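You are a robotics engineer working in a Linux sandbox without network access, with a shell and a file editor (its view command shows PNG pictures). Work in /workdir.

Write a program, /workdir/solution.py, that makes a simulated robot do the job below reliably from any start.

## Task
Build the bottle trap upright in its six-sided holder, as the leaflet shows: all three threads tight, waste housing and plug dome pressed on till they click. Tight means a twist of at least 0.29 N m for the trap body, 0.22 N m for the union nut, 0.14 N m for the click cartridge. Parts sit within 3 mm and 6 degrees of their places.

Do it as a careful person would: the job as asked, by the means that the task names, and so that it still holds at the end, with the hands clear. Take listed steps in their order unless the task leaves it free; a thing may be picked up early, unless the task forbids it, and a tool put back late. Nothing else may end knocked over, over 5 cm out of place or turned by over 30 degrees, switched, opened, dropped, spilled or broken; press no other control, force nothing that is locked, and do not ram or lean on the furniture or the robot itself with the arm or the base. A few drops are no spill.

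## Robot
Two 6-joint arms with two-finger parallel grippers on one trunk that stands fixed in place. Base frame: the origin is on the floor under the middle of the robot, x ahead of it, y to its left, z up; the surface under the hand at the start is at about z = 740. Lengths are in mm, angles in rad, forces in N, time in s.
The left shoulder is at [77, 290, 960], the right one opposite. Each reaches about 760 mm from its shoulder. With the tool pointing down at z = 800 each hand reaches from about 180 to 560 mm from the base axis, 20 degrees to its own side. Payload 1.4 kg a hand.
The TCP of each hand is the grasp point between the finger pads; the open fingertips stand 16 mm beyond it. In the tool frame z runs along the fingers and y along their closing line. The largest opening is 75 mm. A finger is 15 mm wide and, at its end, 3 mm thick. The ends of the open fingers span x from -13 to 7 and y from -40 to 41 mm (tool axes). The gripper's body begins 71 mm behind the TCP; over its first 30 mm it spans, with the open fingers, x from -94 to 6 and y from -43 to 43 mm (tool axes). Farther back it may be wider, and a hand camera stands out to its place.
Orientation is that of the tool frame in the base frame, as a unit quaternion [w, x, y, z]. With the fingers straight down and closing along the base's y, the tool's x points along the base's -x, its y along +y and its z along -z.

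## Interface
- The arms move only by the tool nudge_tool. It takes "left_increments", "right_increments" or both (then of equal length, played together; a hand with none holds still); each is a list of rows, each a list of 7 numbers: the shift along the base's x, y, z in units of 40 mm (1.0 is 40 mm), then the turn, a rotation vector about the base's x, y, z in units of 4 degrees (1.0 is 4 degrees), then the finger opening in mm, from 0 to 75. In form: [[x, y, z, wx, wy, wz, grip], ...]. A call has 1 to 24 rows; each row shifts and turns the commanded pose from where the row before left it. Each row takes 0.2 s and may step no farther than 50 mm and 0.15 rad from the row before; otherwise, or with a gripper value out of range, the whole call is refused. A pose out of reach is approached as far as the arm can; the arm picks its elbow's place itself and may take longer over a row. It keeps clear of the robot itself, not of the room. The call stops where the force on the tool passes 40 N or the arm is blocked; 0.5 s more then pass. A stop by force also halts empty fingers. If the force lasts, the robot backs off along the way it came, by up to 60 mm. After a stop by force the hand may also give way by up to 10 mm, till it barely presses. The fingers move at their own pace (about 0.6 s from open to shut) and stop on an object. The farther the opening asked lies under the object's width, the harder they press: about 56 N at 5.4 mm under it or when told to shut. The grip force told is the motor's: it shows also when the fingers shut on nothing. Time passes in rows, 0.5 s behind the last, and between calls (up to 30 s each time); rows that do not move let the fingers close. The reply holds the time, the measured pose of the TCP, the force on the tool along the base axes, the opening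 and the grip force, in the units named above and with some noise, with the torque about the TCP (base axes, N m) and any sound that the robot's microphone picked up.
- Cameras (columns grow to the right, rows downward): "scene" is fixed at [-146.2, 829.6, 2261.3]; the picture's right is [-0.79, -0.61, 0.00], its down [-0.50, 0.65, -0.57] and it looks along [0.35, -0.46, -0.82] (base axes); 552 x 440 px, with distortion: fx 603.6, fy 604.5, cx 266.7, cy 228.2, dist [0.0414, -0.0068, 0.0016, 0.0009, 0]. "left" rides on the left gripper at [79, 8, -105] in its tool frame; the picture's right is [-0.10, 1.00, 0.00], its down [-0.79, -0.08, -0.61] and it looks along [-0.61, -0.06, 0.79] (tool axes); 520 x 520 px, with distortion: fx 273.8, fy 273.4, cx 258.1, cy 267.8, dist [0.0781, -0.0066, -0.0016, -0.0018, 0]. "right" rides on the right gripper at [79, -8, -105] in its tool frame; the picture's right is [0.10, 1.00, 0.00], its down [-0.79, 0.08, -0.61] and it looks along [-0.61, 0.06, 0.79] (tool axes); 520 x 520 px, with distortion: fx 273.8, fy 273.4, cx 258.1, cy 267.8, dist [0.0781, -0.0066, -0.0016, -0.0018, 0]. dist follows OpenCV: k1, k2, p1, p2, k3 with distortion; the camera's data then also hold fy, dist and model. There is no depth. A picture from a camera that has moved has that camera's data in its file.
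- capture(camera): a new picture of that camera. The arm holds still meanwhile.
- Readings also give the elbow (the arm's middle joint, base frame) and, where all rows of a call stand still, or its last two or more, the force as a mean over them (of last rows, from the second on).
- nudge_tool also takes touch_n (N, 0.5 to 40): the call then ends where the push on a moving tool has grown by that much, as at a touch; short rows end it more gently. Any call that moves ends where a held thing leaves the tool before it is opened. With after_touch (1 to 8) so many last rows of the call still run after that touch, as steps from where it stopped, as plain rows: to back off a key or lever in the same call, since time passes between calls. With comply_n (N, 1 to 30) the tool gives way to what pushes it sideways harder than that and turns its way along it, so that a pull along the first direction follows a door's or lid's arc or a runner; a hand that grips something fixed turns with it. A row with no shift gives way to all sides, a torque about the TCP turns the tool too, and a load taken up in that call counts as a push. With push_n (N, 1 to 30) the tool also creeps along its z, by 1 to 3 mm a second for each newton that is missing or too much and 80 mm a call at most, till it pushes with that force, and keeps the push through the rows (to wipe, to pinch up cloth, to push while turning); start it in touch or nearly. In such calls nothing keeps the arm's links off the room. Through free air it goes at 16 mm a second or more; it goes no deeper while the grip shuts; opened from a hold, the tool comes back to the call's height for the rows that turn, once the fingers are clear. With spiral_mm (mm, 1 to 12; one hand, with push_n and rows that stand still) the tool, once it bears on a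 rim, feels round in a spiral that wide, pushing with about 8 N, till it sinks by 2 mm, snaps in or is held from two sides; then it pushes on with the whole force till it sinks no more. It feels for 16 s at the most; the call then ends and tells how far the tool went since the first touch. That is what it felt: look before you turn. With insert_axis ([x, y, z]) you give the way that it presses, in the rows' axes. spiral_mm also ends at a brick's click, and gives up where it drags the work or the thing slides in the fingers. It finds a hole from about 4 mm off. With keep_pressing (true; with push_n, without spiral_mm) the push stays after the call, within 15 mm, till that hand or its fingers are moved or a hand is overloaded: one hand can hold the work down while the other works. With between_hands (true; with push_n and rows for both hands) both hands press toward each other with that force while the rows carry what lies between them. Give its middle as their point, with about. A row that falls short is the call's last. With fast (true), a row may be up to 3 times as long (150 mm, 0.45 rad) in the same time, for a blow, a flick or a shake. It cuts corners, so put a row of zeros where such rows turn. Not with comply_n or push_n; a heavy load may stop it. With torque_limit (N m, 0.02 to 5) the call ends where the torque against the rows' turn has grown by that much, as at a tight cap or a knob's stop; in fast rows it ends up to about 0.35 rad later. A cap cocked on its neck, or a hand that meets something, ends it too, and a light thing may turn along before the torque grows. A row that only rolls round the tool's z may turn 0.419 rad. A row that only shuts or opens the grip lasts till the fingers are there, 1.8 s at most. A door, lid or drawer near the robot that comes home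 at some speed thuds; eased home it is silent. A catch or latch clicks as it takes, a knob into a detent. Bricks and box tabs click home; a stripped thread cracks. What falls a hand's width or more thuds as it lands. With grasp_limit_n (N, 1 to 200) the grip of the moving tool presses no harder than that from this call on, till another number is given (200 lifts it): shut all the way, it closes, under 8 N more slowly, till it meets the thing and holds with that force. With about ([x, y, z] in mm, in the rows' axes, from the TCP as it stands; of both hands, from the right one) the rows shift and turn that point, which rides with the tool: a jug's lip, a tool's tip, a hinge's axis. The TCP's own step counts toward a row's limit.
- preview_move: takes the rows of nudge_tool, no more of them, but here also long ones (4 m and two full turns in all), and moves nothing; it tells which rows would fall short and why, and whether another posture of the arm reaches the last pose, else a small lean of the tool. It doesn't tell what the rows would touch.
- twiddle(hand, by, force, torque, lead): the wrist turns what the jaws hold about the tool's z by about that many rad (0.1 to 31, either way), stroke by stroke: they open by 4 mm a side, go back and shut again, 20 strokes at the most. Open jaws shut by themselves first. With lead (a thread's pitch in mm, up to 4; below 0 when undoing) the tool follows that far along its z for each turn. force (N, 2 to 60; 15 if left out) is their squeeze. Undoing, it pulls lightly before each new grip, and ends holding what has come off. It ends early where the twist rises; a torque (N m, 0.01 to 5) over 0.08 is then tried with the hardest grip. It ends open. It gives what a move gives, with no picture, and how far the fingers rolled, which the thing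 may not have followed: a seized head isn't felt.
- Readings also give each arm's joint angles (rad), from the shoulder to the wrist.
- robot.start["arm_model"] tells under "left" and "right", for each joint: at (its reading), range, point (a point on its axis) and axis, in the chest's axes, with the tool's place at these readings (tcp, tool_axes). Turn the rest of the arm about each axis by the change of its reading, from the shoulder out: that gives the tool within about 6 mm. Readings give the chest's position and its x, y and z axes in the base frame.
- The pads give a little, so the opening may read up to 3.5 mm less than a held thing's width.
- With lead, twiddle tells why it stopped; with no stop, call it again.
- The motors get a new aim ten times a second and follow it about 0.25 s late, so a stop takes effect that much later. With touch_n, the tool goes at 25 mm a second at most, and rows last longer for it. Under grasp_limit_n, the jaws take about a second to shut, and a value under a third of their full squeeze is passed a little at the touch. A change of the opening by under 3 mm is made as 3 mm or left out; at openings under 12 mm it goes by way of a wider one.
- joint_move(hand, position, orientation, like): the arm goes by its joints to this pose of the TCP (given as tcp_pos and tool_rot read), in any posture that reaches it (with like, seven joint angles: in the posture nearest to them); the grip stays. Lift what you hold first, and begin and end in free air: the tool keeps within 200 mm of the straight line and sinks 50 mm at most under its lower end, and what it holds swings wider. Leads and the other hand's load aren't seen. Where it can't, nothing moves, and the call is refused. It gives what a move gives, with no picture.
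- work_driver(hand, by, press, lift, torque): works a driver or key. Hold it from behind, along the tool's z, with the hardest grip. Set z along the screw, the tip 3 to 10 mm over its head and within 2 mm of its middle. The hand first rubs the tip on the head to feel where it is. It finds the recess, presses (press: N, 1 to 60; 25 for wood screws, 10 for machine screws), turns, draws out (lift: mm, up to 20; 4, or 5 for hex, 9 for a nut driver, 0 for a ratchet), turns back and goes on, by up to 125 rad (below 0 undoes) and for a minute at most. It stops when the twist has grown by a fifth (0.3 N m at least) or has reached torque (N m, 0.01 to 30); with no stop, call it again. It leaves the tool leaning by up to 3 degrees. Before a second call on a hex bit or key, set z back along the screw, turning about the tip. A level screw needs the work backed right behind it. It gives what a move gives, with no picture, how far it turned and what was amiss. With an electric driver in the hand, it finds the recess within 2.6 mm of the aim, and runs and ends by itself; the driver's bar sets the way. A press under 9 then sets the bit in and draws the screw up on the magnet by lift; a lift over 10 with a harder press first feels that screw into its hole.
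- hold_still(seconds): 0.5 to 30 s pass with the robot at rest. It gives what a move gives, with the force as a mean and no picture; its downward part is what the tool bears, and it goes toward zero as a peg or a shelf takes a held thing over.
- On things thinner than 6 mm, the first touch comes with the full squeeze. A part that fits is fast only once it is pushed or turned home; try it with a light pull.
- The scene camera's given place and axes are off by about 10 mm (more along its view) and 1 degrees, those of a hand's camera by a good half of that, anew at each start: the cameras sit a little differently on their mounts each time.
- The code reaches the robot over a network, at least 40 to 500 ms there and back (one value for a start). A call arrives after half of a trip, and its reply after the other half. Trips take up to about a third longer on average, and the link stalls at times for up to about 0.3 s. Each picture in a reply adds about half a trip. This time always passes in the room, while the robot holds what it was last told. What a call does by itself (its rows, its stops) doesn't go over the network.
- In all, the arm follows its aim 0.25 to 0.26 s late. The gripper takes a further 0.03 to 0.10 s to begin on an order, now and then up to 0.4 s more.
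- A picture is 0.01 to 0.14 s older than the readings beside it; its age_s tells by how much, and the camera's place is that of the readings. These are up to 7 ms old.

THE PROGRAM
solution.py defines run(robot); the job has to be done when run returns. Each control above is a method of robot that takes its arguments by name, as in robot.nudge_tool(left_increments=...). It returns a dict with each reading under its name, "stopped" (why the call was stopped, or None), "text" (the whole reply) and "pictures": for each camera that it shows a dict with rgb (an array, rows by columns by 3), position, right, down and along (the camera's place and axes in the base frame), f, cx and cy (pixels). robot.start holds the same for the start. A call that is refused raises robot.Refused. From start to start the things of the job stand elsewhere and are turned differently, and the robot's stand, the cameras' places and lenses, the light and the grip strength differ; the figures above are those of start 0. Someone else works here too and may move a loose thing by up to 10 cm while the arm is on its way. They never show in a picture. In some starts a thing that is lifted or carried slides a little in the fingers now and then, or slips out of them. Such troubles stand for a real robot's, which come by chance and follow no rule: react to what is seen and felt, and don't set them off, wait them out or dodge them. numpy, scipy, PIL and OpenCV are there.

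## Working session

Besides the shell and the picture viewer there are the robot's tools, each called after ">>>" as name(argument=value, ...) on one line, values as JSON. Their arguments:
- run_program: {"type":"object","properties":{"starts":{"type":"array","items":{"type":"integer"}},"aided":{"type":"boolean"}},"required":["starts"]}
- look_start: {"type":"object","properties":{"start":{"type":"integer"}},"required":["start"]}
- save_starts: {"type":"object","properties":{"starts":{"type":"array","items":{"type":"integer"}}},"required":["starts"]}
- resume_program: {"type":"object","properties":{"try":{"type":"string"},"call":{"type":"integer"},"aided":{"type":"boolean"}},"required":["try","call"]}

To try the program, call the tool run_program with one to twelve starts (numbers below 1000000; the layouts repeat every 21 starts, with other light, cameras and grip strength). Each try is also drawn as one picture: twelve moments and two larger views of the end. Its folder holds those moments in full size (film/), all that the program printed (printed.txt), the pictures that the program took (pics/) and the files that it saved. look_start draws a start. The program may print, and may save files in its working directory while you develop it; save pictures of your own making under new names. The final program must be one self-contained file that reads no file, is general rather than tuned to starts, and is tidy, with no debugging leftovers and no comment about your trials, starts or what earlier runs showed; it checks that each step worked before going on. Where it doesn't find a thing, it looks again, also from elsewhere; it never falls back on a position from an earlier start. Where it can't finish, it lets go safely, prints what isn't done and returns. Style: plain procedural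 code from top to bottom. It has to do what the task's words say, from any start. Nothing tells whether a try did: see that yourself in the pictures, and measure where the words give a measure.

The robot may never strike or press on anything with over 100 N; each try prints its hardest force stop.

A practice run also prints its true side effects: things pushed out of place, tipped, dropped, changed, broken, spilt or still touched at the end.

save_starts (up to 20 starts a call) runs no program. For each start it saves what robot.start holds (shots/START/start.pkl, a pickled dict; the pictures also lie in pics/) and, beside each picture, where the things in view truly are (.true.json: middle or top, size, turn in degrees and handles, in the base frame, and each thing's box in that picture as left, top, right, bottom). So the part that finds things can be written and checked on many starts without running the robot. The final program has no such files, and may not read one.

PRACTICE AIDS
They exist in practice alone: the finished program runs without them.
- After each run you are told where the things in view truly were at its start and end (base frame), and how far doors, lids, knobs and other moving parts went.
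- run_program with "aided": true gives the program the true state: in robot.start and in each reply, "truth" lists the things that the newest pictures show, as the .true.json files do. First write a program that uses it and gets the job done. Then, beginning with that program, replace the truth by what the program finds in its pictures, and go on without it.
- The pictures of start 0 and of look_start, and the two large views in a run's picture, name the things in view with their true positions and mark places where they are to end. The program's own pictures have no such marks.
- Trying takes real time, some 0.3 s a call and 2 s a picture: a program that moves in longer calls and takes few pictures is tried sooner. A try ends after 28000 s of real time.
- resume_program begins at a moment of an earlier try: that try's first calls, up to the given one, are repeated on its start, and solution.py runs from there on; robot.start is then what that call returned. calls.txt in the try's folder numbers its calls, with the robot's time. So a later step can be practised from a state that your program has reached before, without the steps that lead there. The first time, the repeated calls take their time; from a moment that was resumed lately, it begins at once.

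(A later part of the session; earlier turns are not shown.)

```bash
cd /workdir/dev; cat src/50_fixed.py src/55_world.py src/60_cal.py src/65_survey.py
```

```text
# ---------------------------------------------------------------- the holder and the rack

def rectangle(x0, x1, y0, y1):
    return np.array([[x0, y0], [x1, y0], [x1, y1], [x0, y1]], float)


def hexagon(flats):
    return np.array([level(k * np.pi / 3)[:2] for k in range(6)]) * flats / np.sqrt(3)


def across_flats(points):
    return 2 * np.abs(points[..., :2] @ np.array([level(np.pi / 6 + k * np.pi / 3)[:2] for k in range(3)]).T).max(-1)


def prism_edges(corners, low, high, eye, spacing=6.0, rim_only=False):
    """Points and directions along the level edges of a prism that show from the eye; clockwise corners make a hole."""
    points, tangents = [], []
    for a, b in zip(corners, np.roll(corners, -1, 0)):
        way = np.r_[unit(b - a), 0]
        facing = np.cross(way, UP) @ unit(eye - np.r_[(a + b) / 2, high])
        if rim_only:
            heights = [low if facing > 0 else high]
        else:
            heights = [high] if facing < 0 else [low, high] if facing > 0.25 else []
        for z in heights:
            for u in np.linspace(0.08, 0.92, max(int(norm(b - a) / spacing), 2)):
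                points.append([*(a + u * (b - a)), z])
                tangents.append(way)
    return np.reshape(points, (-1, 3)), np.reshape(tangents, (-1, 3))


def circle_edges(centre, radius, count):
    ways = np.array([level(a) for a in np.arange(count) * 2 * np.pi / count])
    return centre + radius * ways, np.cross(UP, ways)


def unhidden(curves, eye, solid, length):
    """Joins curves and keeps the points from which the way to the eye misses the solid."""
    points, tangents = (np.concatenate(c) for c in zip(*curves))
    ways = points[:, None] + np.arange(1.2, length, 1.2)[None, :, None] * unit(eye - points)[:, None]
    free = ~solid(ways).any(1)
    return points[free], tangents[free]


def holder_solid(points):
    flats = across_flats(points)
    return (flats > 46.3) & (flats < 72) & (points[..., 2] > 6) & (points[..., 2] < 18)


def holder_rim(eye):
    return unhidden([prism_edges(rectangle(-50, 50, -70, 70), 0.9, 6.2, eye, rim_only=True)], eye, holder_solid, 50)


def holder_outline(eye):
    curves = [prism_edges(rectangle(-49.9, 49.9, -70, 70), 0.9, 6.2, eye, 9), prism_edges(hexagon(72.2), 6.2, 19, eye),
              prism_edges(hexagon(45.8)[::-1], 6.2, 19, eye)]
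    curves += [circle_edges([*c, 6.6], 3.3, 8) for c in rectangle(-38, 38, -58, 58)]
    return unhidden(curves, eye, holder_solid, 50)


def bush_solid(points):
    return (norm(points[..., :2] - BUSH[:2]) < 13) & (points[..., 2] < BUSH[2] - 0.5)


def rack_rim(eye):
    return unhidden([prism_edges(rectangle(-40, 40, -120, 120), 0.9, 6.2, eye, rim_only=True)], eye, bush_solid, 60)


def rack_outline(eye):
    curves = [prism_edges(rectangle(-39.8, 39.8, -120.1, 120.1), 0.9, 6.2, eye, 9)]
    curves += [prism_edges(rectangle(x - 3, x + 3, -75.2, 110.3), 14, 14, eye, 9, True) for x in (-9, 9)]
    curves += [circle_edges([30.8 * s, 110 * s, 6.6], 3.3, 8) for s in (1, -1)]
    curves += [circle_edges(BUSH, 13, 14), circle_edges(BUSH, 4.2, 8)]
    return unhidden(curves, eye, bush_solid, 60)


def wood_and_table(view):
    """For each pixel, +1 where it looks like wood and -1 where it looks like the table."""
    light, redness, yellowness = np.moveaxis(cv2.GaussianBlur(planes(view), (0, 0), 0.8), 2, 0)
    wood = (redness > 0.13 * light) & (yellowness > 0.13 * light)
    table = redness < -0.05 * light
    return (wood.astype(np.float32) - table) * (view.hidden == 0)


def find_plates(views, plates, near, within, yaws):
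    """The best place on the table for a set of wooden plates (middle, half size), and how well it matches."""
    cell = 5.0
    span = cell * (max((norm(np.array(middle)) + norm(np.array(half))) // cell for middle, half in plates) + 6)
    grid = np.arange(-within - span, within + span + 1, cell)
    points = np.stack(np.broadcast_arrays(near[0] + grid[:, None], near[1] + grid[None], TABLE + 6), -1)
    plan = np.clip(sum(sample(wood_and_table(v), pixels(v, points)) for v in views), -1, 1)
    offsets = np.stack(np.meshgrid(*[np.arange(-span, span + 1, cell)] * 2, indexing="ij"), -1)
    best = -1.0, None
    for yaw in yaws:
        beyond = np.min([(np.abs(offsets @ rz(yaw)[:2, :2] - middle) - half).max(-1) for middle, half in plates], 0)
        inside, around = beyond < -3, (beyond > 4) & (beyond < 22)
        pattern = (inside / inside.sum() - around / around.sum()).astype(np.float32) / 2
        _, match, _, (j, i) = cv2.minMaxLoc(cv2.matchTemplate(plan, pattern, cv2.TM_CCORR))
        if match > best[0]:
            best = match, (np.array([near[0] - within + cell * i, near[1] - within + cell * j, TABLE]), rz(yaw))
    return best


def find_workplace(views):
    """Finds holder and rack roughly; tells how well they match."""
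    plates = [([0, 0], PLATES["holder"][0]), (RACK_FROM_HOLDER[:2], PLATES["rack"][0])]
    match, pose = find_plates(views, plates, [450, 0], 550, np.arange(-120, 121, 3) * DEG)
    S.first_guess, S.leaflet_doubt = pose, np.array([25, 100, 0])
    S.fixed = {"holder": pose, "rack": (place(pose, RACK_FROM_HOLDER), pose[1]), "leaflet": (place(pose, [175, 0, 0]), pose[1])}
    return match


def sight_plate(view, name, within):
    """The holder's or rack's pose as this picture shows it, or None."""
    half, rim, outline = PLATES[name]
    pose = S.fixed[name]
    if within > 10:
        yaws = bearing(pose[1][:, 0]) + np.arange(-9, 10, 3) * DEG
        match, pose = find_plates([view], [([0, 0], half)], pose[0], within, yaws)
        if match < 0.4:
            return None
    spread = [25] * 3 + [4 * DEG] * 3
    fit = fit_pose([view], rim, pose, spread, (14, 10, 7, 5, 3, 2)[0 if within > 10 else 2:], np.array([0, -0.8, -0.6]))
    fit = fit_pose([view], outline, fit.pose, spread, (3, 2, 1.5, 1.5), centre=pose)
    return fit if fit.support > 0.5 and fit.count > 60 else None


PLATES = {"holder": ([50, 70], holder_rim, holder_outline), "rack": ([40, 120], rack_rim, rack_outline)}
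RACK_FROM_HOLDER = np.array([-55.0, -250.0, 0.0])
BUSH = np.array([0.0, -102.2, 27.1])
HOLDER_TOP = 19.0
# ---------------------------------------------------------------- what stands on the table

# Blocks (middle, half size, turn) that make up the holder and the rack.
FIXED_BLOCKS = {"holder": [([0, 0, 3], [50, 70, 3.5], 0)] + [([0, 0, 10], [20.9, 36.1, 9], k * np.pi / 3) for k in range(3)],
                "rack": [([0, 0, 3], [40, 120, 3.5], 0), ([0, 17.5, 10], [12, 93, 4], 0), ([0, -102, 14], [13, 13, 13], 0)]}
LEAFLET_LEAN, LEAFLET_HALF = 0.35, 210.0
BENCH_HALF = np.array([300, 600])  # the table reaches well beyond this from the holder
TRUNK, TRUNK_HALF = np.array([0, 0, 830.0]), np.array([160, 430, 30.0])  # the slab that carries the arms


def part_blocks(name, pose):
    """Cylinders that cover a part."""
    blocks = []
    for piece in shifted(PARTS[name].pieces, pose):
        for (r0, z0, _), (r1, z1, _) in zip(piece.profile, np.roll(piece.profile, -1, 0)):
            if z1 > z0 + 1.5:
                blocks.append(((place(piece.pose, [0, 0, (z0 + z1) / 2]), piece.pose[1]), [max(r0, r1)] * 2 + [(z1 - z0) / 2], True))
    return blocks


def fixed_blocks(name):
    return [(compose(S.fixed[name], (middle, rz(yaw))), half, False) for middle, half, yaw in FIXED_BLOCKS[name]]


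def seat_pose(name, yaw=0.0, above=0.0):
    return compose(S.fixed["holder"], ([0, 0, PARTS[name].seat + above], rz(yaw)))


def parts_before(name):
    return list(PARTS)[:list(PARTS).index(name)]


def obstacles(but=(), turn_of=None):
    """Blocks that cover everything the arms could hit, but for the named things: now, or when a part's turn has come."""
    blocks = [((TRUNK, np.eye(3)), TRUNK_HALF + 13, False)] + [((shoulder(hand) - 35 * UP, np.eye(3)), [70, 70, 85], True) for hand in SIDE]
    if S.unseen:
        blocks.append(((np.array([0, 0, TABLE]), np.eye(3)), [1000, 1000, PARTS["tube"].height], False))
    for name, pose in S.fixed.items():
        if name == "leaflet" and name not in but:
            blocks.append((compose(pose, ([57, 0, 130], ry(LEAFLET_LEAN))), [10, 215, 145] + S.leaflet_doubt, False))
        elif name not in but:
            blocks += fixed_blocks(name)
    for name, pose in S.places.items():
        if name not in but:
            due = turn_of and name in parts_before(turn_of) and name not in S.built
            blocks += part_blocks(name, seat_pose(name, OUTLET) if due else pose)
    return blocks


def part_balls(name, pose):
    """Balls that roughly cover a part."""
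    balls = []
    for (middle, axes), (radius, _, half), _ in part_blocks(name, pose):
        size = min(radius, max(half, 4))
        rim = [(radius - size) * level(a) for a in np.arange(8) * np.pi / 4]
        balls += [[*(middle + axes @ (at + [0, 0, z])), size] for at in rim for z in {size - half, 0, half - size} if z == 0 or half > size]
    return np.array(balls)
# ---------------------------------------------------------------- learning the arms' errors

# The holder's place and turn, the rack's against it, and how each seems to lean in pictures.
WORLD_SPREAD = np.r_[40, 40, 4 * DEG, 2, 2, 0.3 * DEG, [0.7 * DEG] * 4]


def begin(robot):
    S.robot, S.read, S.gap, S.fixed, S.places, S.sightings, S.mounts = robot, {}, {}, {}, {}, [], {}
    S.built, S.hold, S.last_foot, S.watcher, S.unseen = [], {}, {}, None, True
    S.motor, S.trail, S.tried, S.leaflet_doubt = {}, {hand: 0.0 for hand in SIDE}, [], np.zeros(3)
    S.given_mount = {hand: compose(invert(read_pose(robot.start, hand)), given_pose(robot.start["pictures"][hand])) for hand in SIDE}
    note(robot.start)
    S.command = dict(S.read)
    S.grip = {hand: 75.0 for hand in SIDE}
    S.errors = {hand: ERROR_USUAL.copy() for hand in SIDE}
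    S.world = np.zeros(len(WORLD_SPREAD))


def measure_mount(views):
    """Finds how a hand's camera sits on its mount from the fingers' outline in its pictures."""
    hand = views[0].hand
    lens, points, tangents = mount(hand), [], []
    for side in (1, -1):
        corners = (FINGER + [0, views[0].gap / 2, 0]) * [1, side, 1] - lens[0]
        for a, b, count in zip(corners, corners[1:], (8, 8, 4, 2, 10, 12)):
            points += [a + (b - a) * (k + 0.5) / count for k in range(count)]
            tangents += [side * unit(a - b)] * count
    bare = [SimpleNamespace(lens=v.lens, rgb=v.rgb, store={}, hidden=0 * v.hidden, hand=None, pose=(np.zeros(3), lens[1])) for v in views]
    fit = fit_pose(bare, lambda eye: (np.array(points), np.array(tangents)), (np.zeros(3), np.eye(3)), [12] * 3 + [DEG] * 3,
                   (30, 22, 15, 10, 7, 5, 3, 2, 1.5), np.array([1.0, 0, 0]))
    if fit.support > 0.7:
        error = -np.r_[fit.pose[0], turn_vector(fit.pose[1])]
        S.mounts[hand] = error, whitener(fit.information / len(views), 0.1, 0.03 * DEG)
        if not S.sightings:
            S.errors[hand][MOUNT] = error


def whitener(information, shift_floor, turn_floor):
    """The matrix that scales a pose's misses by how well a fit has told them."""
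    spread = 2 * np.linalg.inv(information + np.diag([1e-3] * 3 + [1] * 3)) + np.diag([shift_floor ** 2] * 3 + [turn_floor ** 2] * 3)
    return np.linalg.cholesky(np.linalg.inv(spread)).T


def plate_poses(world):
    holder = S.first_guess[0] + [*world[:2], 0], rz(world[2]) @ S.first_guess[1]
    return {"holder": holder, "rack": compose(holder, (RACK_FROM_HOLDER + [*world[3:5], 0], rz(world[5])))}


def sighting_misses(hand, values):
    """How far the plates, as a hand has seen them, lie from where these errors and this world would put them."""
    errors, world = values[:len(ERROR_USUAL)], values[len(ERROR_USUAL):]
    plates, lens = plate_poses(world), mount(hand, errors)
    leans = {"holder": turn([*world[6:8], 0]), "rack": turn([*world[8:10], 0])}
    midway = shoulder(hand) + [430, 0, -160], DOWN  # here the readings tell the tool's place well, whatever its lean
    misses = [(real_pose(hand, inverse(hand, midway), errors)[0] - midway[0]) / 2, np.zeros(3),
              S.mounts[hand][1] @ (errors[MOUNT] - S.mounts[hand][0]) if hand in S.mounts else np.zeros(6)]
    for seen in S.sightings:
        if seen.hand == hand:
            at, R = plates[seen.name]
            lens_pose = compose(real_pose(hand, seen.q, errors, seen.torques), lens)
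            at, R = compose(seen.lens_pose, compose(invert(lens_pose), (at, leans[seen.name] @ R)))
            misses.append(seen.scale @ np.r_[at - seen.pose[0], cv2.Rodrigues(R @ seen.pose[1].T)[0][:, 0]])
    return np.concatenate(misses)


def update_errors():
    """One robust least-squares step for both arms' errors and the plates' places."""
    count = len(ERROR_USUAL)
    spread = np.r_[ERROR_SPREAD, ERROR_SPREAD, WORLD_SPREAD]
    usual = np.r_[ERROR_USUAL, ERROR_USUAL, 0 * WORLD_SPREAD]
    values = np.r_[S.errors["left"], S.errors["right"], S.world]
    misses, slopes = [], []
    for k, hand in enumerate(SIDE):
        own = np.r_[k * count:(k + 1) * count, 2 * count:len(values)]
        misses.append(sighting_misses(hand, values[own]))
        slopes.append(np.zeros((len(misses[-1]), len(values))))
        for column, nudge in zip(own, 1e-3 * np.diag(spread[own])):
            slopes[-1][:, column] = (sighting_misses(hand, values[own] + nudge) - misses[-1]) / 1e-3
    misses, J = np.concatenate(misses), np.vstack(slopes)
    trust = np.ones(len(misses))
    for _ in range(5):
        step = -np.linalg.solve(J.T @ (J * trust[:, None]) + np.eye(len(values)), J.T @ (trust * misses) + (values - usual) / spread)
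        trust = np.repeat(1 / (1 + ((misses + J @ step).reshape(-1, 6) ** 2).sum(1) / 25), 6)
    values = values + step * spread
    S.errors = {"left": values[:count], "right": values[count:2 * count]}
    S.world = values[2 * count:]
    S.fixed.update(plate_poses(S.world))


def learn_from(view):
    """Adds what a hand's picture shows of holder and rack to what is known of the arm."""
    known = sum(seen.hand == view.hand for seen in S.sightings)
    q = inverse(view.hand, view.read, loose=True)
    count = len(S.sightings)
    for name in PLATES:
        fit = sight_plate(view, name, 90 if known < 2 else 40 if known < 8 else 10)
        if fit:
            S.sightings.append(SimpleNamespace(hand=view.hand, name=name, q=q, torques=weight_torques(view.hand, q), lens_pose=view.pose,
                                               pose=fit.pose, scale=whitener(fit.information, 0.3, 0.3 * DEG)))
    if len(S.sightings) > count:
        update_errors()
        locate_view(view)
    view.store.clear()


def viewpoint(hand, target, R, distance, spot=(0.0, -0.4)):
    """The tool's pose from which the target shows at a spot of the picture's free half."""
    lens, axes = mount(hand, S.errors[hand])
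    return target - distance * R @ axes @ unit(np.array([*spot, 1])) - R @ lens, R


def calibrate(hand, count=12):
    """Looks at holder and rack from many postures; gives the pictures."""
    random, postures, views = np.random.default_rng(len(S.sightings) + 1), [], []
    for k in range(count):
        choices, room = [], room_for(hand)
        for _ in range(600):
            target = S.fixed["holder" if random.random() < 0.8 else "rack"][0]
            R = tool(bearing(target - shoulder(hand)) + random.uniform(-1.3, 1.3), random.uniform(-0.4, 1.0)) @ rz(random.normal() * 0.3)
            pose = viewpoint(hand, target, R, random.uniform(210, 420), (random.uniform(-0.3, 0.3), random.uniform(-0.55, -0.35)))
            if slack(hand, pose) > 0.1 and pose[0][2] > TABLE + (200 if k < 2 else 160) and room(pose) > 35:
                q = inverse(hand, pose)
                choices.append((min([norm(q - seen) for seen in postures], default=-norm(q - inverse(hand, aim(hand), True))), q, pose))
            if len(choices) > 25:
                break
        choices.sort(key=lambda choice: choice[0])
        if choices:
            _, q, pose = choices[len(choices) // 3 if 0 < k < 3 else -1]
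            postures.append(q)
            travel(hand, pose)
            views.append(look(hand))
            if k < 2:
                measure_mount(views)
                locate_view(views[-1])
            learn_from(views[-1])
    measure_mount(views)
    update_errors()
    return views
# ---------------------------------------------------------------- finding the parts

def view_of(target, distance, earlier=()):
    """Takes a picture of a spot on the table, from a side from which the earlier ones don't show it."""
    under = TRUNK_HALF[:2] + 60 - [target[0], abs(target[1])]
    if under.min() > 0:
        target = target + ([under[0], 0, 0] if under[0] < under[1] else [0, under[1] * np.sign(target[1]), 0])
    sights = [unit(target - view.pose[0]) for view in earlier if norm(target - view.pose[0]) < 1.5 * distance and in_sight(view, pixels(view, [target]))[0]]
    choices = []
    for hand in (hand for hand in SIDE if target[1] * SIDE[hand] > -150):
        room = room_for(hand)
        for aside in np.arange(-75, 76, 15) * DEG:
            for tilt, farther in ((-15, 1), (0, 1), (12, 1), (24, 1), (36, 1), (0, 1.25), (24, 1.25), (36, 1.25), (36, 1.6), (48, 1.6), (48, 2.1)):
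                pose = viewpoint(hand, target, tool(bearing(target - shoulder(hand)) + aside, tilt * DEG), farther * distance, (0, -0.45))
                if slack(hand, pose) > 0.1 and room(pose) > 30:
                    eye = place(pose, mount(hand)[0])
                    novelty = min([norm(unit(target - eye) - seen) for seen in sights] + [0.6]) + unscreened(eye, target + 10 * UP)
                    choices.append((2 * novelty - farther - 0.1 * abs(aside) - 0.01 * abs(tilt - 24) - norm(target - shoulder(hand)) / 2000, hand, pose))
    if not choices:
        raise Trouble("a spot on the table can't be looked at")
    _, hand, pose = max(choices, key=lambda choice: choice[0])
    S.grip[hand] = 75.0
    travel(hand, pose)
    return look(hand)


def look_round(earlier=()):
    """Pictures of all the table round the holder, of each spot from two new sides."""
    views = []
    for y in (400, 135, -135, -400):
        for x in (-160, -160, 140, 140):
            views.append(view_of(place(S.fixed["holder"], [x, y, 0]), 320, [*earlier, *views]))
            learn_from(views[-1])
    return views
```

```bash
cd /workdir/dev; cat src/66_find.py src/70_grasp.py
```

```text
# How each paint differs from the table's, as logarithms of red over green and of green over blue.
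PAINTS = {"table": (0, 0), "plain": (0.13, -0.09), "wood": (0.4, 0.32), "red": (1.1, 0.29), "blue": (-0.4, -0.68), "brass": (0.41, 1.26)}
# What gives a part away, as paint_spots takes it. The tube mirrors the table, but its mouth is dark.
PATCHES = {"plain": ("plain", 22, 17, 52, 12), "seal": ("black", 12, 27.5, 42, 3), "tube": ("black", 98, 5, 24, 4), "washer": ("blue", 14, 18, 36, 2),
           "gasket": ("red", 6, 25, 42, 2), "cartridge": ("brass", 14, 6, 32, 2)}


def shows(view, points):
    """Which points of space are in a picture's free part."""
    return in_sight(view, pixels(view, points)) & ((points - view.pose[0]) @ view.pose[1][:, 2] > 20)


def table_grid(cell):
    x, y = np.meshgrid(np.arange(-360, 381, cell), np.arange(-600, 601, cell), indexing="ij")
    return place(S.fixed["holder"], np.dstack([x, y, 0 * x]))


def paint(view, name):
    """Where a picture shows one of the paints, or black."""
    if not hasattr(view, "paints"):
        logs = np.log(cv2.GaussianBlur(view.rgb.astype(np.float32), (0, 0), 1) + 6)
        spots = table_grid(15)[6:-14, 6:-6].reshape(-1, 3)
        spots = spots[shows(view, spots)]
        logs -= np.median(sample(logs, pixels(view, spots)) if len(spots) > 20 else logs[:200].reshape(-1, 3), 0)
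        view.paints = cdist((logs[..., :2] - logs[..., 1:]).reshape(-1, 2), list(PAINTS.values())).argmin(1).reshape(view.hidden.shape).astype(np.uint8)
        view.black = logs.max(2) < -1.0
    return np.float32(view.black if name == "black" else view.paints == list(PAINTS).index(name))


def colour_of(name):
    return PATCHES.get(name, PATCHES["plain"])[0]


def unexplained(view, colour, known):
    """Where a picture shows a paint, but not on one of the known parts."""
    mask = SimpleNamespace(**{**vars(view), "hidden": paint(view, colour)})
    for name in (name for name in known if colour in (colour_of(name), "plain")):
        for pose, (radius, _, half), _ in part_blocks(name, S.places[name]):
            hide(mask, place(pose, [radius * level(a) + z * UP for a in np.arange(8) * np.pi / 4 for z in (-half, half)]), 0)
    return mask.hidden


def stencil(view, name):
    """A picture in which nothing but one paint shows."""
    return SimpleNamespace(**{**vars(view), "store": {"planes": cv2.GaussianBlur(np.dstack([40 * paint(view, name)] * 3), (0, 0), 1.2)}})


def leaflet_outline(eye):
    """The leaflet's lower edge and the lower ends of its sides."""
    slope = ry(LEAFLET_LEAN)[:, 2]
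    foot = [([0, y, 0], [0, 1, 0]) for y in np.linspace(-LEAFLET_HALF, LEAFLET_HALF, 30)]
    sides = [(up * slope + [0, y, 0], slope) for y in (-LEAFLET_HALF, LEAFLET_HALF) for up in np.arange(4, 70, 4)]
    return [np.array(column, float) for column in zip(*foot, *sides)]


def find_leaflet(views):
    """Finds the leaflet by where it covers the table."""
    start = S.fixed["leaflet"]
    line = place(start, [[20, y, 20] for y in range(-300, 301, 50)])
    views = sorted(views, key=lambda view: -shows(view, line).sum())[:8]
    masks = [stencil(view, "table") for view in views]
    guesses = [(start[0], start[1] @ rz(a * DEG)) for a in sorted(range(-20, 21, 4), key=abs)]
    S.fixed["leaflet"] = locate(masks, leaflet_outline, guesses, spread_in(start[1], [30, 75, 0.5], [0.1, 0.1, 3])).pose
    S.leaflet_doubt = np.zeros(3)


def unscreened(eye, points):
    """Which points neither the leaflet nor the robot's trunk covers, seen from a place."""
    ends = np.array([(TRUNK + side * (TRUNK_HALF + 4) - eye) / (points - eye + 1e-6) for side in (-1, 1)])
    past_trunk = np.maximum(ends.min(0).max(-1), 0) > np.minimum(ends.max(0).min(-1), 1)
    page = invert(compose(S.fixed["leaflet"], (np.zeros(3), ry(LEAFLET_LEAN))))
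    eye, points = place(page, eye), place(page, points)
    crossing = eye + (points - eye) * (eye[0] / np.minimum(eye[0] - points[..., :1], -1e-6))
    return past_trunk & ((points[..., 0] < 0) | (np.abs(crossing[..., 1]) > LEAFLET_HALF + 5))


def paint_spots(views, known, colour, height, radius, clear, count):
    """The places at a height over the table where the pictures agree on a ring of paint with none at the distance clear round it."""
    cell = 5
    grid = table_grid(cell) + height * UP
    total, weights = 0, 0.1
    for view in views:
        sight = view.pose[0] - grid
        weight = shows(view, grid) * unscreened(view.pose[0], grid) * (sight[..., 2] / norm(sight)) ** 2 * (300 / np.maximum(norm(sight), 250)) ** 2
        total, weights = total + weight * sample(unexplained(view, colour, known), pixels(view, grid)), weights + weight
    plan = cv2.GaussianBlur(np.float32(total / weights), (0, 0), 0.6)
    cells = np.dstack(np.indices(plan.shape)[::-1])
    ring, round_it = ([sample(plan, cells + r / cell * level(a)[:2]) for a in np.arange(12) * np.pi / 6] for r in (radius, clear))
    page = place(invert(S.fixed["leaflet"]), grid)
    free = (page[..., 0] < -5) | (np.abs(page[..., 1]) > LEAFLET_HALF + 15)
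    scores = (free * (np.mean(ring, 0) - np.percentile(round_it, 75, 0))).ravel()
    grid, paints = grid.reshape(-1, 3), (free * plan ** 3).ravel() + 1e-9
    spots = [grid[k] for k in peaks(scores, grid, 0.9 * clear, count) if scores[k] > max(0.25 * scores.max(), 0.05)]
    for _ in range(3):
        spots = [np.average(grid, 0, paints * (norm(grid - spot) < 0.9 * clear)) for spot in spots]
    return spots


def paint_share(views, masks, points):
    """For a grid of points, the share of the pictures in which a mask covers each; few pictures count for less."""
    total, count = 0, 0.7
    for view, mask in zip(views, masks):
        seen = shows(view, points) & unscreened(view.pose[0], points)
        total, count = total + seen * sample(mask, pixels(view, points)), count + seen
    return total / count * (points[..., 2] > TABLE - 4)


def ring_guess(views, name, known):
    """Where and at what lean a ring covers its paint best: its middle and its turn. Random guesses are bred for that."""
    masks = [cv2.GaussianBlur(unexplained(view, colour_of(name), known), (0, 0), 1.5) for view in views]
    radius, random = PATCHES[name][2], np.random.default_rng(0)
    top = max(pose[0][2] + top_of(other) for other, pose in tower()) + 60
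    grid = np.vstack([table_grid(5) + z * UP for z in np.arange(3, top - TABLE, 7)])
    chances = paint_share(views, masks, grid).ravel() ** 6 + 1e-12
    turns = Rotation.random(12000, random_state=0)
    middles = grid.reshape(-1, 3)[random.choice(len(chances), len(turns), p=chances / chances.sum())] + turns.apply([radius, 0, 0])
    for noise in (3, 2, 1.5, 1, 0.7, 0):
        rims = radius * CIRCLE @ np.swapaxes(turns.as_matrix(), 1, 2)
        on, within, without = (paint_share(views, masks, middles[:, None] + size * rims) for size in (1, 0.6, 1.4))
        best = np.repeat(np.argsort((within + without - np.sqrt(on)).mean(1))[:100], 20)
        middles = middles[best] + noise * random.normal(size=(len(best), 3))
        turns = Rotation.from_rotvec(noise / radius * random.normal(size=(len(best), 3))) * turns[best]
    axis = turns[0].apply(UP)
    return middles[0], swing(UP, axis * np.sign(axis[2]))


def rest_poses(name, fallen):
    """The ways in which a part may rest on the table: its turns, its middle's height, and by how many degrees its lean may differ."""
    part, yaws = PARTS[name], np.arange(0, 360, 15) * DEG
    turns = yaws[:4] if name == "cup" else yaws if name == "body" else [0]
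    flips = (0, np.pi) if fallen and not by_wall(name) and name != "tube" else (0,)
    upright = [([rz(yaw) @ rx(flip) for yaw in turns], part.height / 2, 0.5) for flip in flips]
    lying = [([rz(yaw) @ rx(np.pi / 2 + part.slope) @ rz(roll) for yaw in yaws], part.lying, 7 if name == "cartridge" else 4 if fallen else 2)
             for roll in ((-0.25, np.pi + 0.25) if name == "body" else (0,))]
    leaning = [([swing(UP, UP + 0.35 * level(yaw)) @ rx(flip) for yaw in yaws[::3]], 0.47 * part.height + 0.3 * part.radius, 7) for flip in flips]
    if not fallen or name == "cartridge":
        return lying if name in LYING else upright
    return upright + lying * (part.height > 15) + leaning * (part.height < 60)


def ground_under(spot):
    """The height of the table, the rack's rails or the wooden plates at a spot."""
    tops = [pose[0][2] + half[2] for pose, half, _ in fixed_blocks("holder") + fixed_blocks("rack")[:2]
            if (np.abs(place(invert(pose), spot))[:2] < np.add(half[:2], 3)).all()]
    return max([TABLE] + tops)


def best_views(views, spot, radius):
    """The few nearest pictures that show all of a spot from above."""
    ring = spot + radius * np.array([level(a) for a in np.arange(6)] + [UP])
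    merits = [(shows(view, ring) & unscreened(view.pose[0], ring)).mean() ** 3 * (view.pose[0] - spot)[2] / max(norm(view.pose[0] - spot), 200) ** 2
              for view in views]
    return [views[k] for k in np.argsort(merits)[::-1][:3] if merits[k] > 0.4 * max(merits)]


def fit_resting(views, name, spot, turns, height, lean):
    """Fits a part that rests in one of some turns with its middle near a spot."""
    part = PARTS[name]
    middle = np.array([*spot[:2], ground_under(spot) + height])
    views = best_views(views, middle, part.radius)
    if not views:
        return SimpleNamespace(score=0)
    spread = spread_in(np.eye(3), [7, 7, max(2, 0.7 * lean)], [lean, lean, 8 if len(turns) > 1 else 0.01])
    outline = part_outline(name, anchor=part.height / 2, spacing=4)
    fit = locate(views, outline, [(middle, R) for R in turns], spread)
    alone = [fit_pose([view], outline, fit.pose, [2] * 3 + [DEG] * 3, (3, 1.5)) for view in views]
    fit.score = np.average([own.support for own in alone], weights=[own.count + 1 for own in alone]) - 0.005 * fit.strayed
    fit.score -= 0.06 * (lean > 1 and (standing(fit.pose) or upside_down(fit.pose)))
    if name in RINGS:
        share = paint_share(views, [paint(view, colour_of(name)) for view in views], place(fit.pose, PATCHES[name][2] * CIRCLE)).mean()
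        fit.score *= min(share / 0.3, 1)
    fit.pose = place(fit.pose, -part.height / 2 * UP), fit.pose[1]
    return fit


def find_parts(views, names, fallen=False, least=0.35):
    """Finds parts in pictures of the table, the clearest first, away from those that are known; gives the names of those not found."""
    finds, sought, known = [], {}, [name for name in S.places if name not in names]
    for name in names:
        for rest in rest_poses(name, fallen):
            patch = PATCHES[name if name in PATCHES and (name != "tube" or rest[1] > PARTS[name].radius) else "plain"]
            sought.setdefault(patch, []).append((name, rest))
    for patch, rests in sought.items():
        for spot in paint_spots(views, known, *patch):
            if all(norm((spot - centre_of(other, S.places[other]))[:2]) > 15 for other in known):
                finds += [(fit_resting(views, name, spot, *rest), name) for name, rest in rests]
            for view in views:
                view.store.clear()
    for name in (name for name in names if fallen and name in RINGS):
        middle, R = ring_guess(views, name, known)
        finds += [(fit_resting(views, name, middle, [R @ rx(flip)], middle[2] - ground_under(middle), 4), name) for flip in (0, np.pi)[:2 - by_wall(name)]]
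    missing = list(names)
    for fit, name in sorted(finds, key=lambda find: -find[0].score):
        alike = [centre_of(other, pose) for other, pose in S.places.items() if other not in missing and colour_of(other) == colour_of(name)]
        if name in missing and fit.score > least and all(norm((centre_of(name, fit.pose) - at)[:2]) > 35 for at in alike):
            S.places[name] = fit.pose
            missing.remove(name)
    return missing
# ---------------------------------------------------------------- choosing grasps

PAD = np.array([-2.0, 0.0, 8.0])  # the point of the finger pads that is put on a part's axis


def backs_down(name, zone, tilt):
    """How far the fingers' backs reach down past their tips, over the body's shoulder."""
    return 22 * np.tan(np.clip(-tilt - 33 * DEG, 0, 1)) * (name == "body" and not zone)


def grasp(name, zone, heading, tilt, roll=0.0):
    """The tool's pose in a part's frame. Rolled by a quarter turn, it takes a flange by its faces."""
    R, (_, height, aside) = tool(heading, tilt), PARTS[name].grips[zone]
    pad = PAD + [0, 0, (2, 2, 5)[zone] * (name == "cartridge")]
    tips = (FINGER[2:5] * [1, 0, 1] - pad) @ R[2]
    height += backs_down(name, zone, tilt)
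    if abs(roll) > 1:
        point = height * UP - aside * level(heading)
    elif R[2, 2] > 0.05 and name not in LYING:
        point = (min(height + 14, PARTS[name].height - 1.5) - tips.max()) * UP
    else:
        point = (height - tips.min()) * UP + aside * R[:, 1]
    return point - R @ rz(roll) @ pad, R @ rz(roll)


def opening_for(name, zone):
    leaning = by_wall(name) and name in S.places and not standing(S.places[name])
    return min(PARTS[name].grips[zone][0] + (10 if leaning else 18), 75)


def by_wall(name):
    return PARTS[name].grips[0][2] != 0


def standing(pose):
    return pose[1][2, 2] > 0.8


def upside_down(pose):
    return pose[1][2, 2] < -0.8


def centre_of(name, pose):
    return place(pose, PARTS[name].height / 2 * UP)


def headroom(name, pose):
    """How much higher than from the rack's rails a flat ring is taken at this pose, so that the fingertips stay off the ground."""
    tips = PARTS[name].grips[0][1]
    return (PARTS[name].height / 4 - tips) * UP * (tips < 0 and standing(pose) and ground_under(pose[0]) < TABLE + 10)


def grounded(name, pose):
    """The pose at which a resting part is taken, raised if it seems to reach into the table."""
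    part = PARTS[name]
    least = part.height / 2 if abs(pose[1][2, 2]) > 0.9 else min(part.lying, part.radius * norm(pose[1][:2, 2]))
    return pose[0] + max(TABLE + least - centre_of(name, pose)[2], 0) * UP + headroom(name, pose), pose[1]


def backed(pose, distance=50.0):
    """The pose from which the hand comes in to this one."""
    return pose[0] - distance * unit(pose[1][:, 2] - 0.4 * UP), pose[1]


def grasps(name, pose):
    """Ways to hold a part that rests at this pose: (zone, heading, tilt, roll) in its own frame."""
    zones = [zone for zone, grip in enumerate(PARTS[name].grips) if not grip[2]]
    if standing(pose) or upside_down(pose) or by_wall(name):
        zones, flip = (zones, 180) if upside_down(pose) else (range(1 + by_wall(name)), 0)
        leans = [(zone, tilt - flip, 0) for zone in zones for tilt in (-24, -12, 0, 12, 22, 30, 37, 43, 48, 52, 56, 61)]
        leans += [(2, 68, roll) for roll in (-90, 90) if name == "strainer" and standing(pose)]
        return [(zone, heading, tilt * DEG, roll * DEG) for heading in np.arange(0, 360, 15) * DEG for zone, tilt, roll in leans]
    below = bearing(-pose[1][2])
    return [(zone, below + slope * DEG + (tilt < 0) * np.pi, tilt * DEG, roll * DEG) for zone in zones
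            for slope in (0, -12, 12, -24, 24) for tilt in (*range(42, 143, 6), *range(-138, -37, 6))
            for roll in ((0, -16, 16) if name == "cartridge" else (0,))]


def merit(hand, pose, balls, nearest, brush=0.0, elbow=0.6):
    """How comfortably a hand gets to a pose and away again, if it may seem to brush things by so much; zero where it can't."""
    ease = min(slack(hand, pose, elbow), 0.4)
    if ease < 0.03 or slack(hand, backed(pose), elbow) < 0.03:
        return 0.0
    room = min(nearest(arm_balls(hand, at, balls)) for at in (pose, backed(pose, 20), backed(pose)))
    return np.interp(room, [-brush, 0, 0.8, 4], [0, 0.3 * (brush > 0), 0.6, 1]) * (ease / 0.4) ** 0.5 * (1 - 0.8 * abs(pose[1][2, 1]))


def pick_options(name, turn_of=None):
    """The grasps that can be made on a resting part, the best first: (merit, hand, way)."""
    pose, options = grounded(name, S.places[name]), []
    nearest, itself = surroundings(obstacles([name], turn_of)), surroundings(part_blocks(name, (np.zeros(3), np.eye(3))), False)
    for hand in SIDE:
        for zone, (width, _, aside) in enumerate(PARTS[name].grips):
            balls, shut = hand_balls(hand, opening_for(name, zone)), hand_balls(hand, width + 3)
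            for way in (way for way in grasps(name, pose) if way[0] == zone and backs_down(name, zone, way[2]) < 7):
                at = compose(pose, grasp(name, *way))
                worth = merit(hand, at, balls, nearest, 2.5)
                if worth and (aside or itself(np.c_[place(grasp(name, *way[:3]), shut[:, :3]), shut[:, 3]]) > 0):
                    straight = 0.7 + 0.3 * np.cos(bearing(at[1][:, 1]) - bearing(at[0] - shoulder(hand)) - np.pi / 2)
                    tries = sum(norm(at[0] - old[0]) < 30 and np.trace(at[1].T @ old[1]) > 2.85 for old in S.tried)
                    awkward = way[3] or zone > 1 or backs_down(name, zone, way[2])
                    options.append((worth * straight * 0.6 ** tries * (0.5 if awkward else 1), hand, way))
    return sorted(options, reverse=True)


def rise(name):
    """How far above its seat a part is clear of those before it."""
    return max([HOLDER_TOP] + [PARTS[other].seat + PARTS[other].height for other in parts_before(name)]) - PARTS[name].seat


def seat_chooser(name):
    """A function that tells, for a grasp, how well the part can be brought to its seat and by which turn: (merit, yaw)."""
    nearest, known = surroundings(obstacles([name, "holder"] if name == "cup" else [name], name)), {}

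    def best_turn(hand, way):
        zone, heading, tilt, roll = way
        width, _, aside = PARTS[name].grips[zone]
        if zone and not aside or roll or not 0 <= tilt < (45 if name in CLICKS else 92) * DEG:
            return 0.0, 0.0
        hold, balls = grasp(name, *way), hand_balls(hand, width + 10, 7)
        outward = bearing(S.fixed["holder"][0] - shoulder(hand)) - bearing(S.fixed["holder"][1][:, 0]) - heading
        best = 0.0, 0.0
        for yaw in {"cup": np.arange(6) * 60 * DEG, "body": [OUTLET]}.get(name, outward + np.array([0, -20, 20, -45, 45, -70, 70]) * DEG):
            worth = merit(hand, compose(seat_pose(name, yaw, PARTS[name].let_go + 3), hold), balls, nearest, elbow=BENT_ELBOW)
            if worth and slack(hand, compose(seat_pose(name, yaw, rise(name) + 25), hold)) > 0.05:
                lean = 1 - 0.5 * abs(tilt - (12 if aside else 30) * DEG)
                best = max(best, (worth * lean * (0.55 + 0.45 * np.cos(yaw - outward)), yaw))
        return best

    def choose(hand, way):
        key = hand, way[0], *way[2:], {"cup": round(wrap(way[1], 60 * DEG), 2), "body": way[1]}.get(name)
        if key not in known:
            known[key] = way[1], *best_turn(hand, way)
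        heading, worth, yaw = known[key]
        return worth, yaw + heading - way[1]
    return choose


def plan_direct(name, options):
    """The best of some grasps for taking a part straight to its seat: (merit, hand, way, yaw). The cup has to stand to show its turn."""
    if name == "cup" and not standing(S.places[name]):
        return (0,)
    choose = seat_chooser(name)
    return max(((worth * at_seat, hand, way, yaw) for worth, hand, way in options for at_seat, yaw in [choose(hand, way)]), default=(0,))


def stands_up(name, way):
    """Whether a resting part that is taken in this way is put down upright."""
    rising = S.places[name][1][2, 2]
    if name in ("cup", "body"):
        return rising > -0.8 and abs(way[2]) < 75 * DEG
    return by_wall(name) or rising > (0.25 if PARTS[name].height < 30 else 0.8)


def laid_down(name, way, spot, yaw):
    """A resting part's pose when it is put on the bare table, upright or else on its side."""
    pose, part = S.places[name], PARTS[name]
    R = swing(np.sin(way[2]) * level(way[1]), -UP) if upside_down(pose) else pose[1]
    if stands_up(name, way):
        return np.array([*spot, TABLE]), rz(yaw) @ swing(R[:, 2], UP) @ R
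    slope, height = (0, part.radius) if name == "strainer" else (part.slope, part.lying)
    R = rz(yaw) @ swing(R[:, 2], level(bearing(R[:, 2])) - np.tan(slope) * UP) @ R
    return np.array([*spot, TABLE + height]) - part.height / 2 * R[:, 2], R


def plan_move(name, options):
    """The best way to put a part where it can be taken better: (merit, hand, way, new pose)."""
    pose, now, then = S.places[name], obstacles([name]), obstacles([name], name)
    near_now, near_then, clear, choose = surroundings(now), surroundings(then), surroundings(now + then, False), seat_chooser(name)
    size = np.hypot(PARTS[name].radius, PARTS[name].height / 2 * (not standing(pose)))
    spots = [(x, y) for x in range(240, 580, 40) for y in range(-480, 481, 40) if clear(np.array([[x, y, TABLE + 15, size]])) > 25
             and (np.abs(place(invert(S.fixed["holder"]), [x, y, TABLE])[:2]) < BENCH_HALF).all()]
    flat = laid_down(name, options[0][2], spots[0], 0)
    halfway = name == "body" and not standing(flat)  # it will have to be stood up next
    finals = [(float(0 < way[2] < 67 * DEG and not way[0]) if halfway else choose(hand, way)[0], hand, way) for hand in SIDE for way in grasps(name, flat)
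              if not upside_down(pose) and abs((flat[1] @ grasp(name, *way)[1])[2, 1]) < 0.1]
    finals = [final for final in finals if final[0] > 0.5 * max(finals)[0]] or options
    random, balls, best = np.random.default_rng(0), {}, (0,)

    def worth_at(staged, option, nearest):
        worth, hand, way = option
        if (hand, way[0]) not in balls:
            balls[hand, way[0]] = hand_balls(hand, opening_for(name, way[0]))
        return worth * merit(hand, compose(grounded(name, staged), grasp(name, *way)), balls[hand, way[0]], nearest, 4)

    for _ in range(2500):
        first = options[int(random.random() ** 2 * len(options))]
        staged = laid_down(name, first[2], spots[random.integers(len(spots))], random.uniform(-np.pi, np.pi))
        ease = worth_at(staged, first, near_now)
        if ease * (max(finals)[0] + 0.02) > best[0]:
            later = max(worth_at(staged, finals[k], near_then) for k in random.integers(len(finals), size=6))
            roomy = min(clear(np.array([[*centre_of(name, staged), size]])), 70) / 70
            near = np.exp(-((norm((centre_of(name, staged) - shoulder(first[1]))[:2]) - 370) / 200) ** 2)
            best = max(best, (ease * (later + 0.02 * near) * roomy, *first[1:], staged), key=lambda plan: plan[0])
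    return best


def best_move(name, options):
    """A move as plan_move gives it: one that stands the part up, if that can be done well."""
    best = (0,)
    for upright in True, False:
        ways = [option for option in options if stands_up(name, option[2]) == upright]
        if ways and best[0] < 0.15:
            best = max(best, plan_move(name, ways), key=lambda plan: plan[0])
    return best


def in_the_way(name):
    """Whether a part should be moved before its turn: it has rolled against something, or the trap would bar it."""
    pose = S.places[name]
    if name == "cartridge" and surroundings(obstacles([name, "rack", "leaflet"]), False)(part_balls(name, pose)) < 4:
        return bool(pick_options(name))
    if norm((centre_of(name, pose) - S.fixed["holder"][0])[:2]) > 160:
        return False
    now, then = (max(pick_options(name, turn_of), default=(0,))[0] for turn_of in (None, name))
    return then < 0.4 and now > 1.5 * then
```

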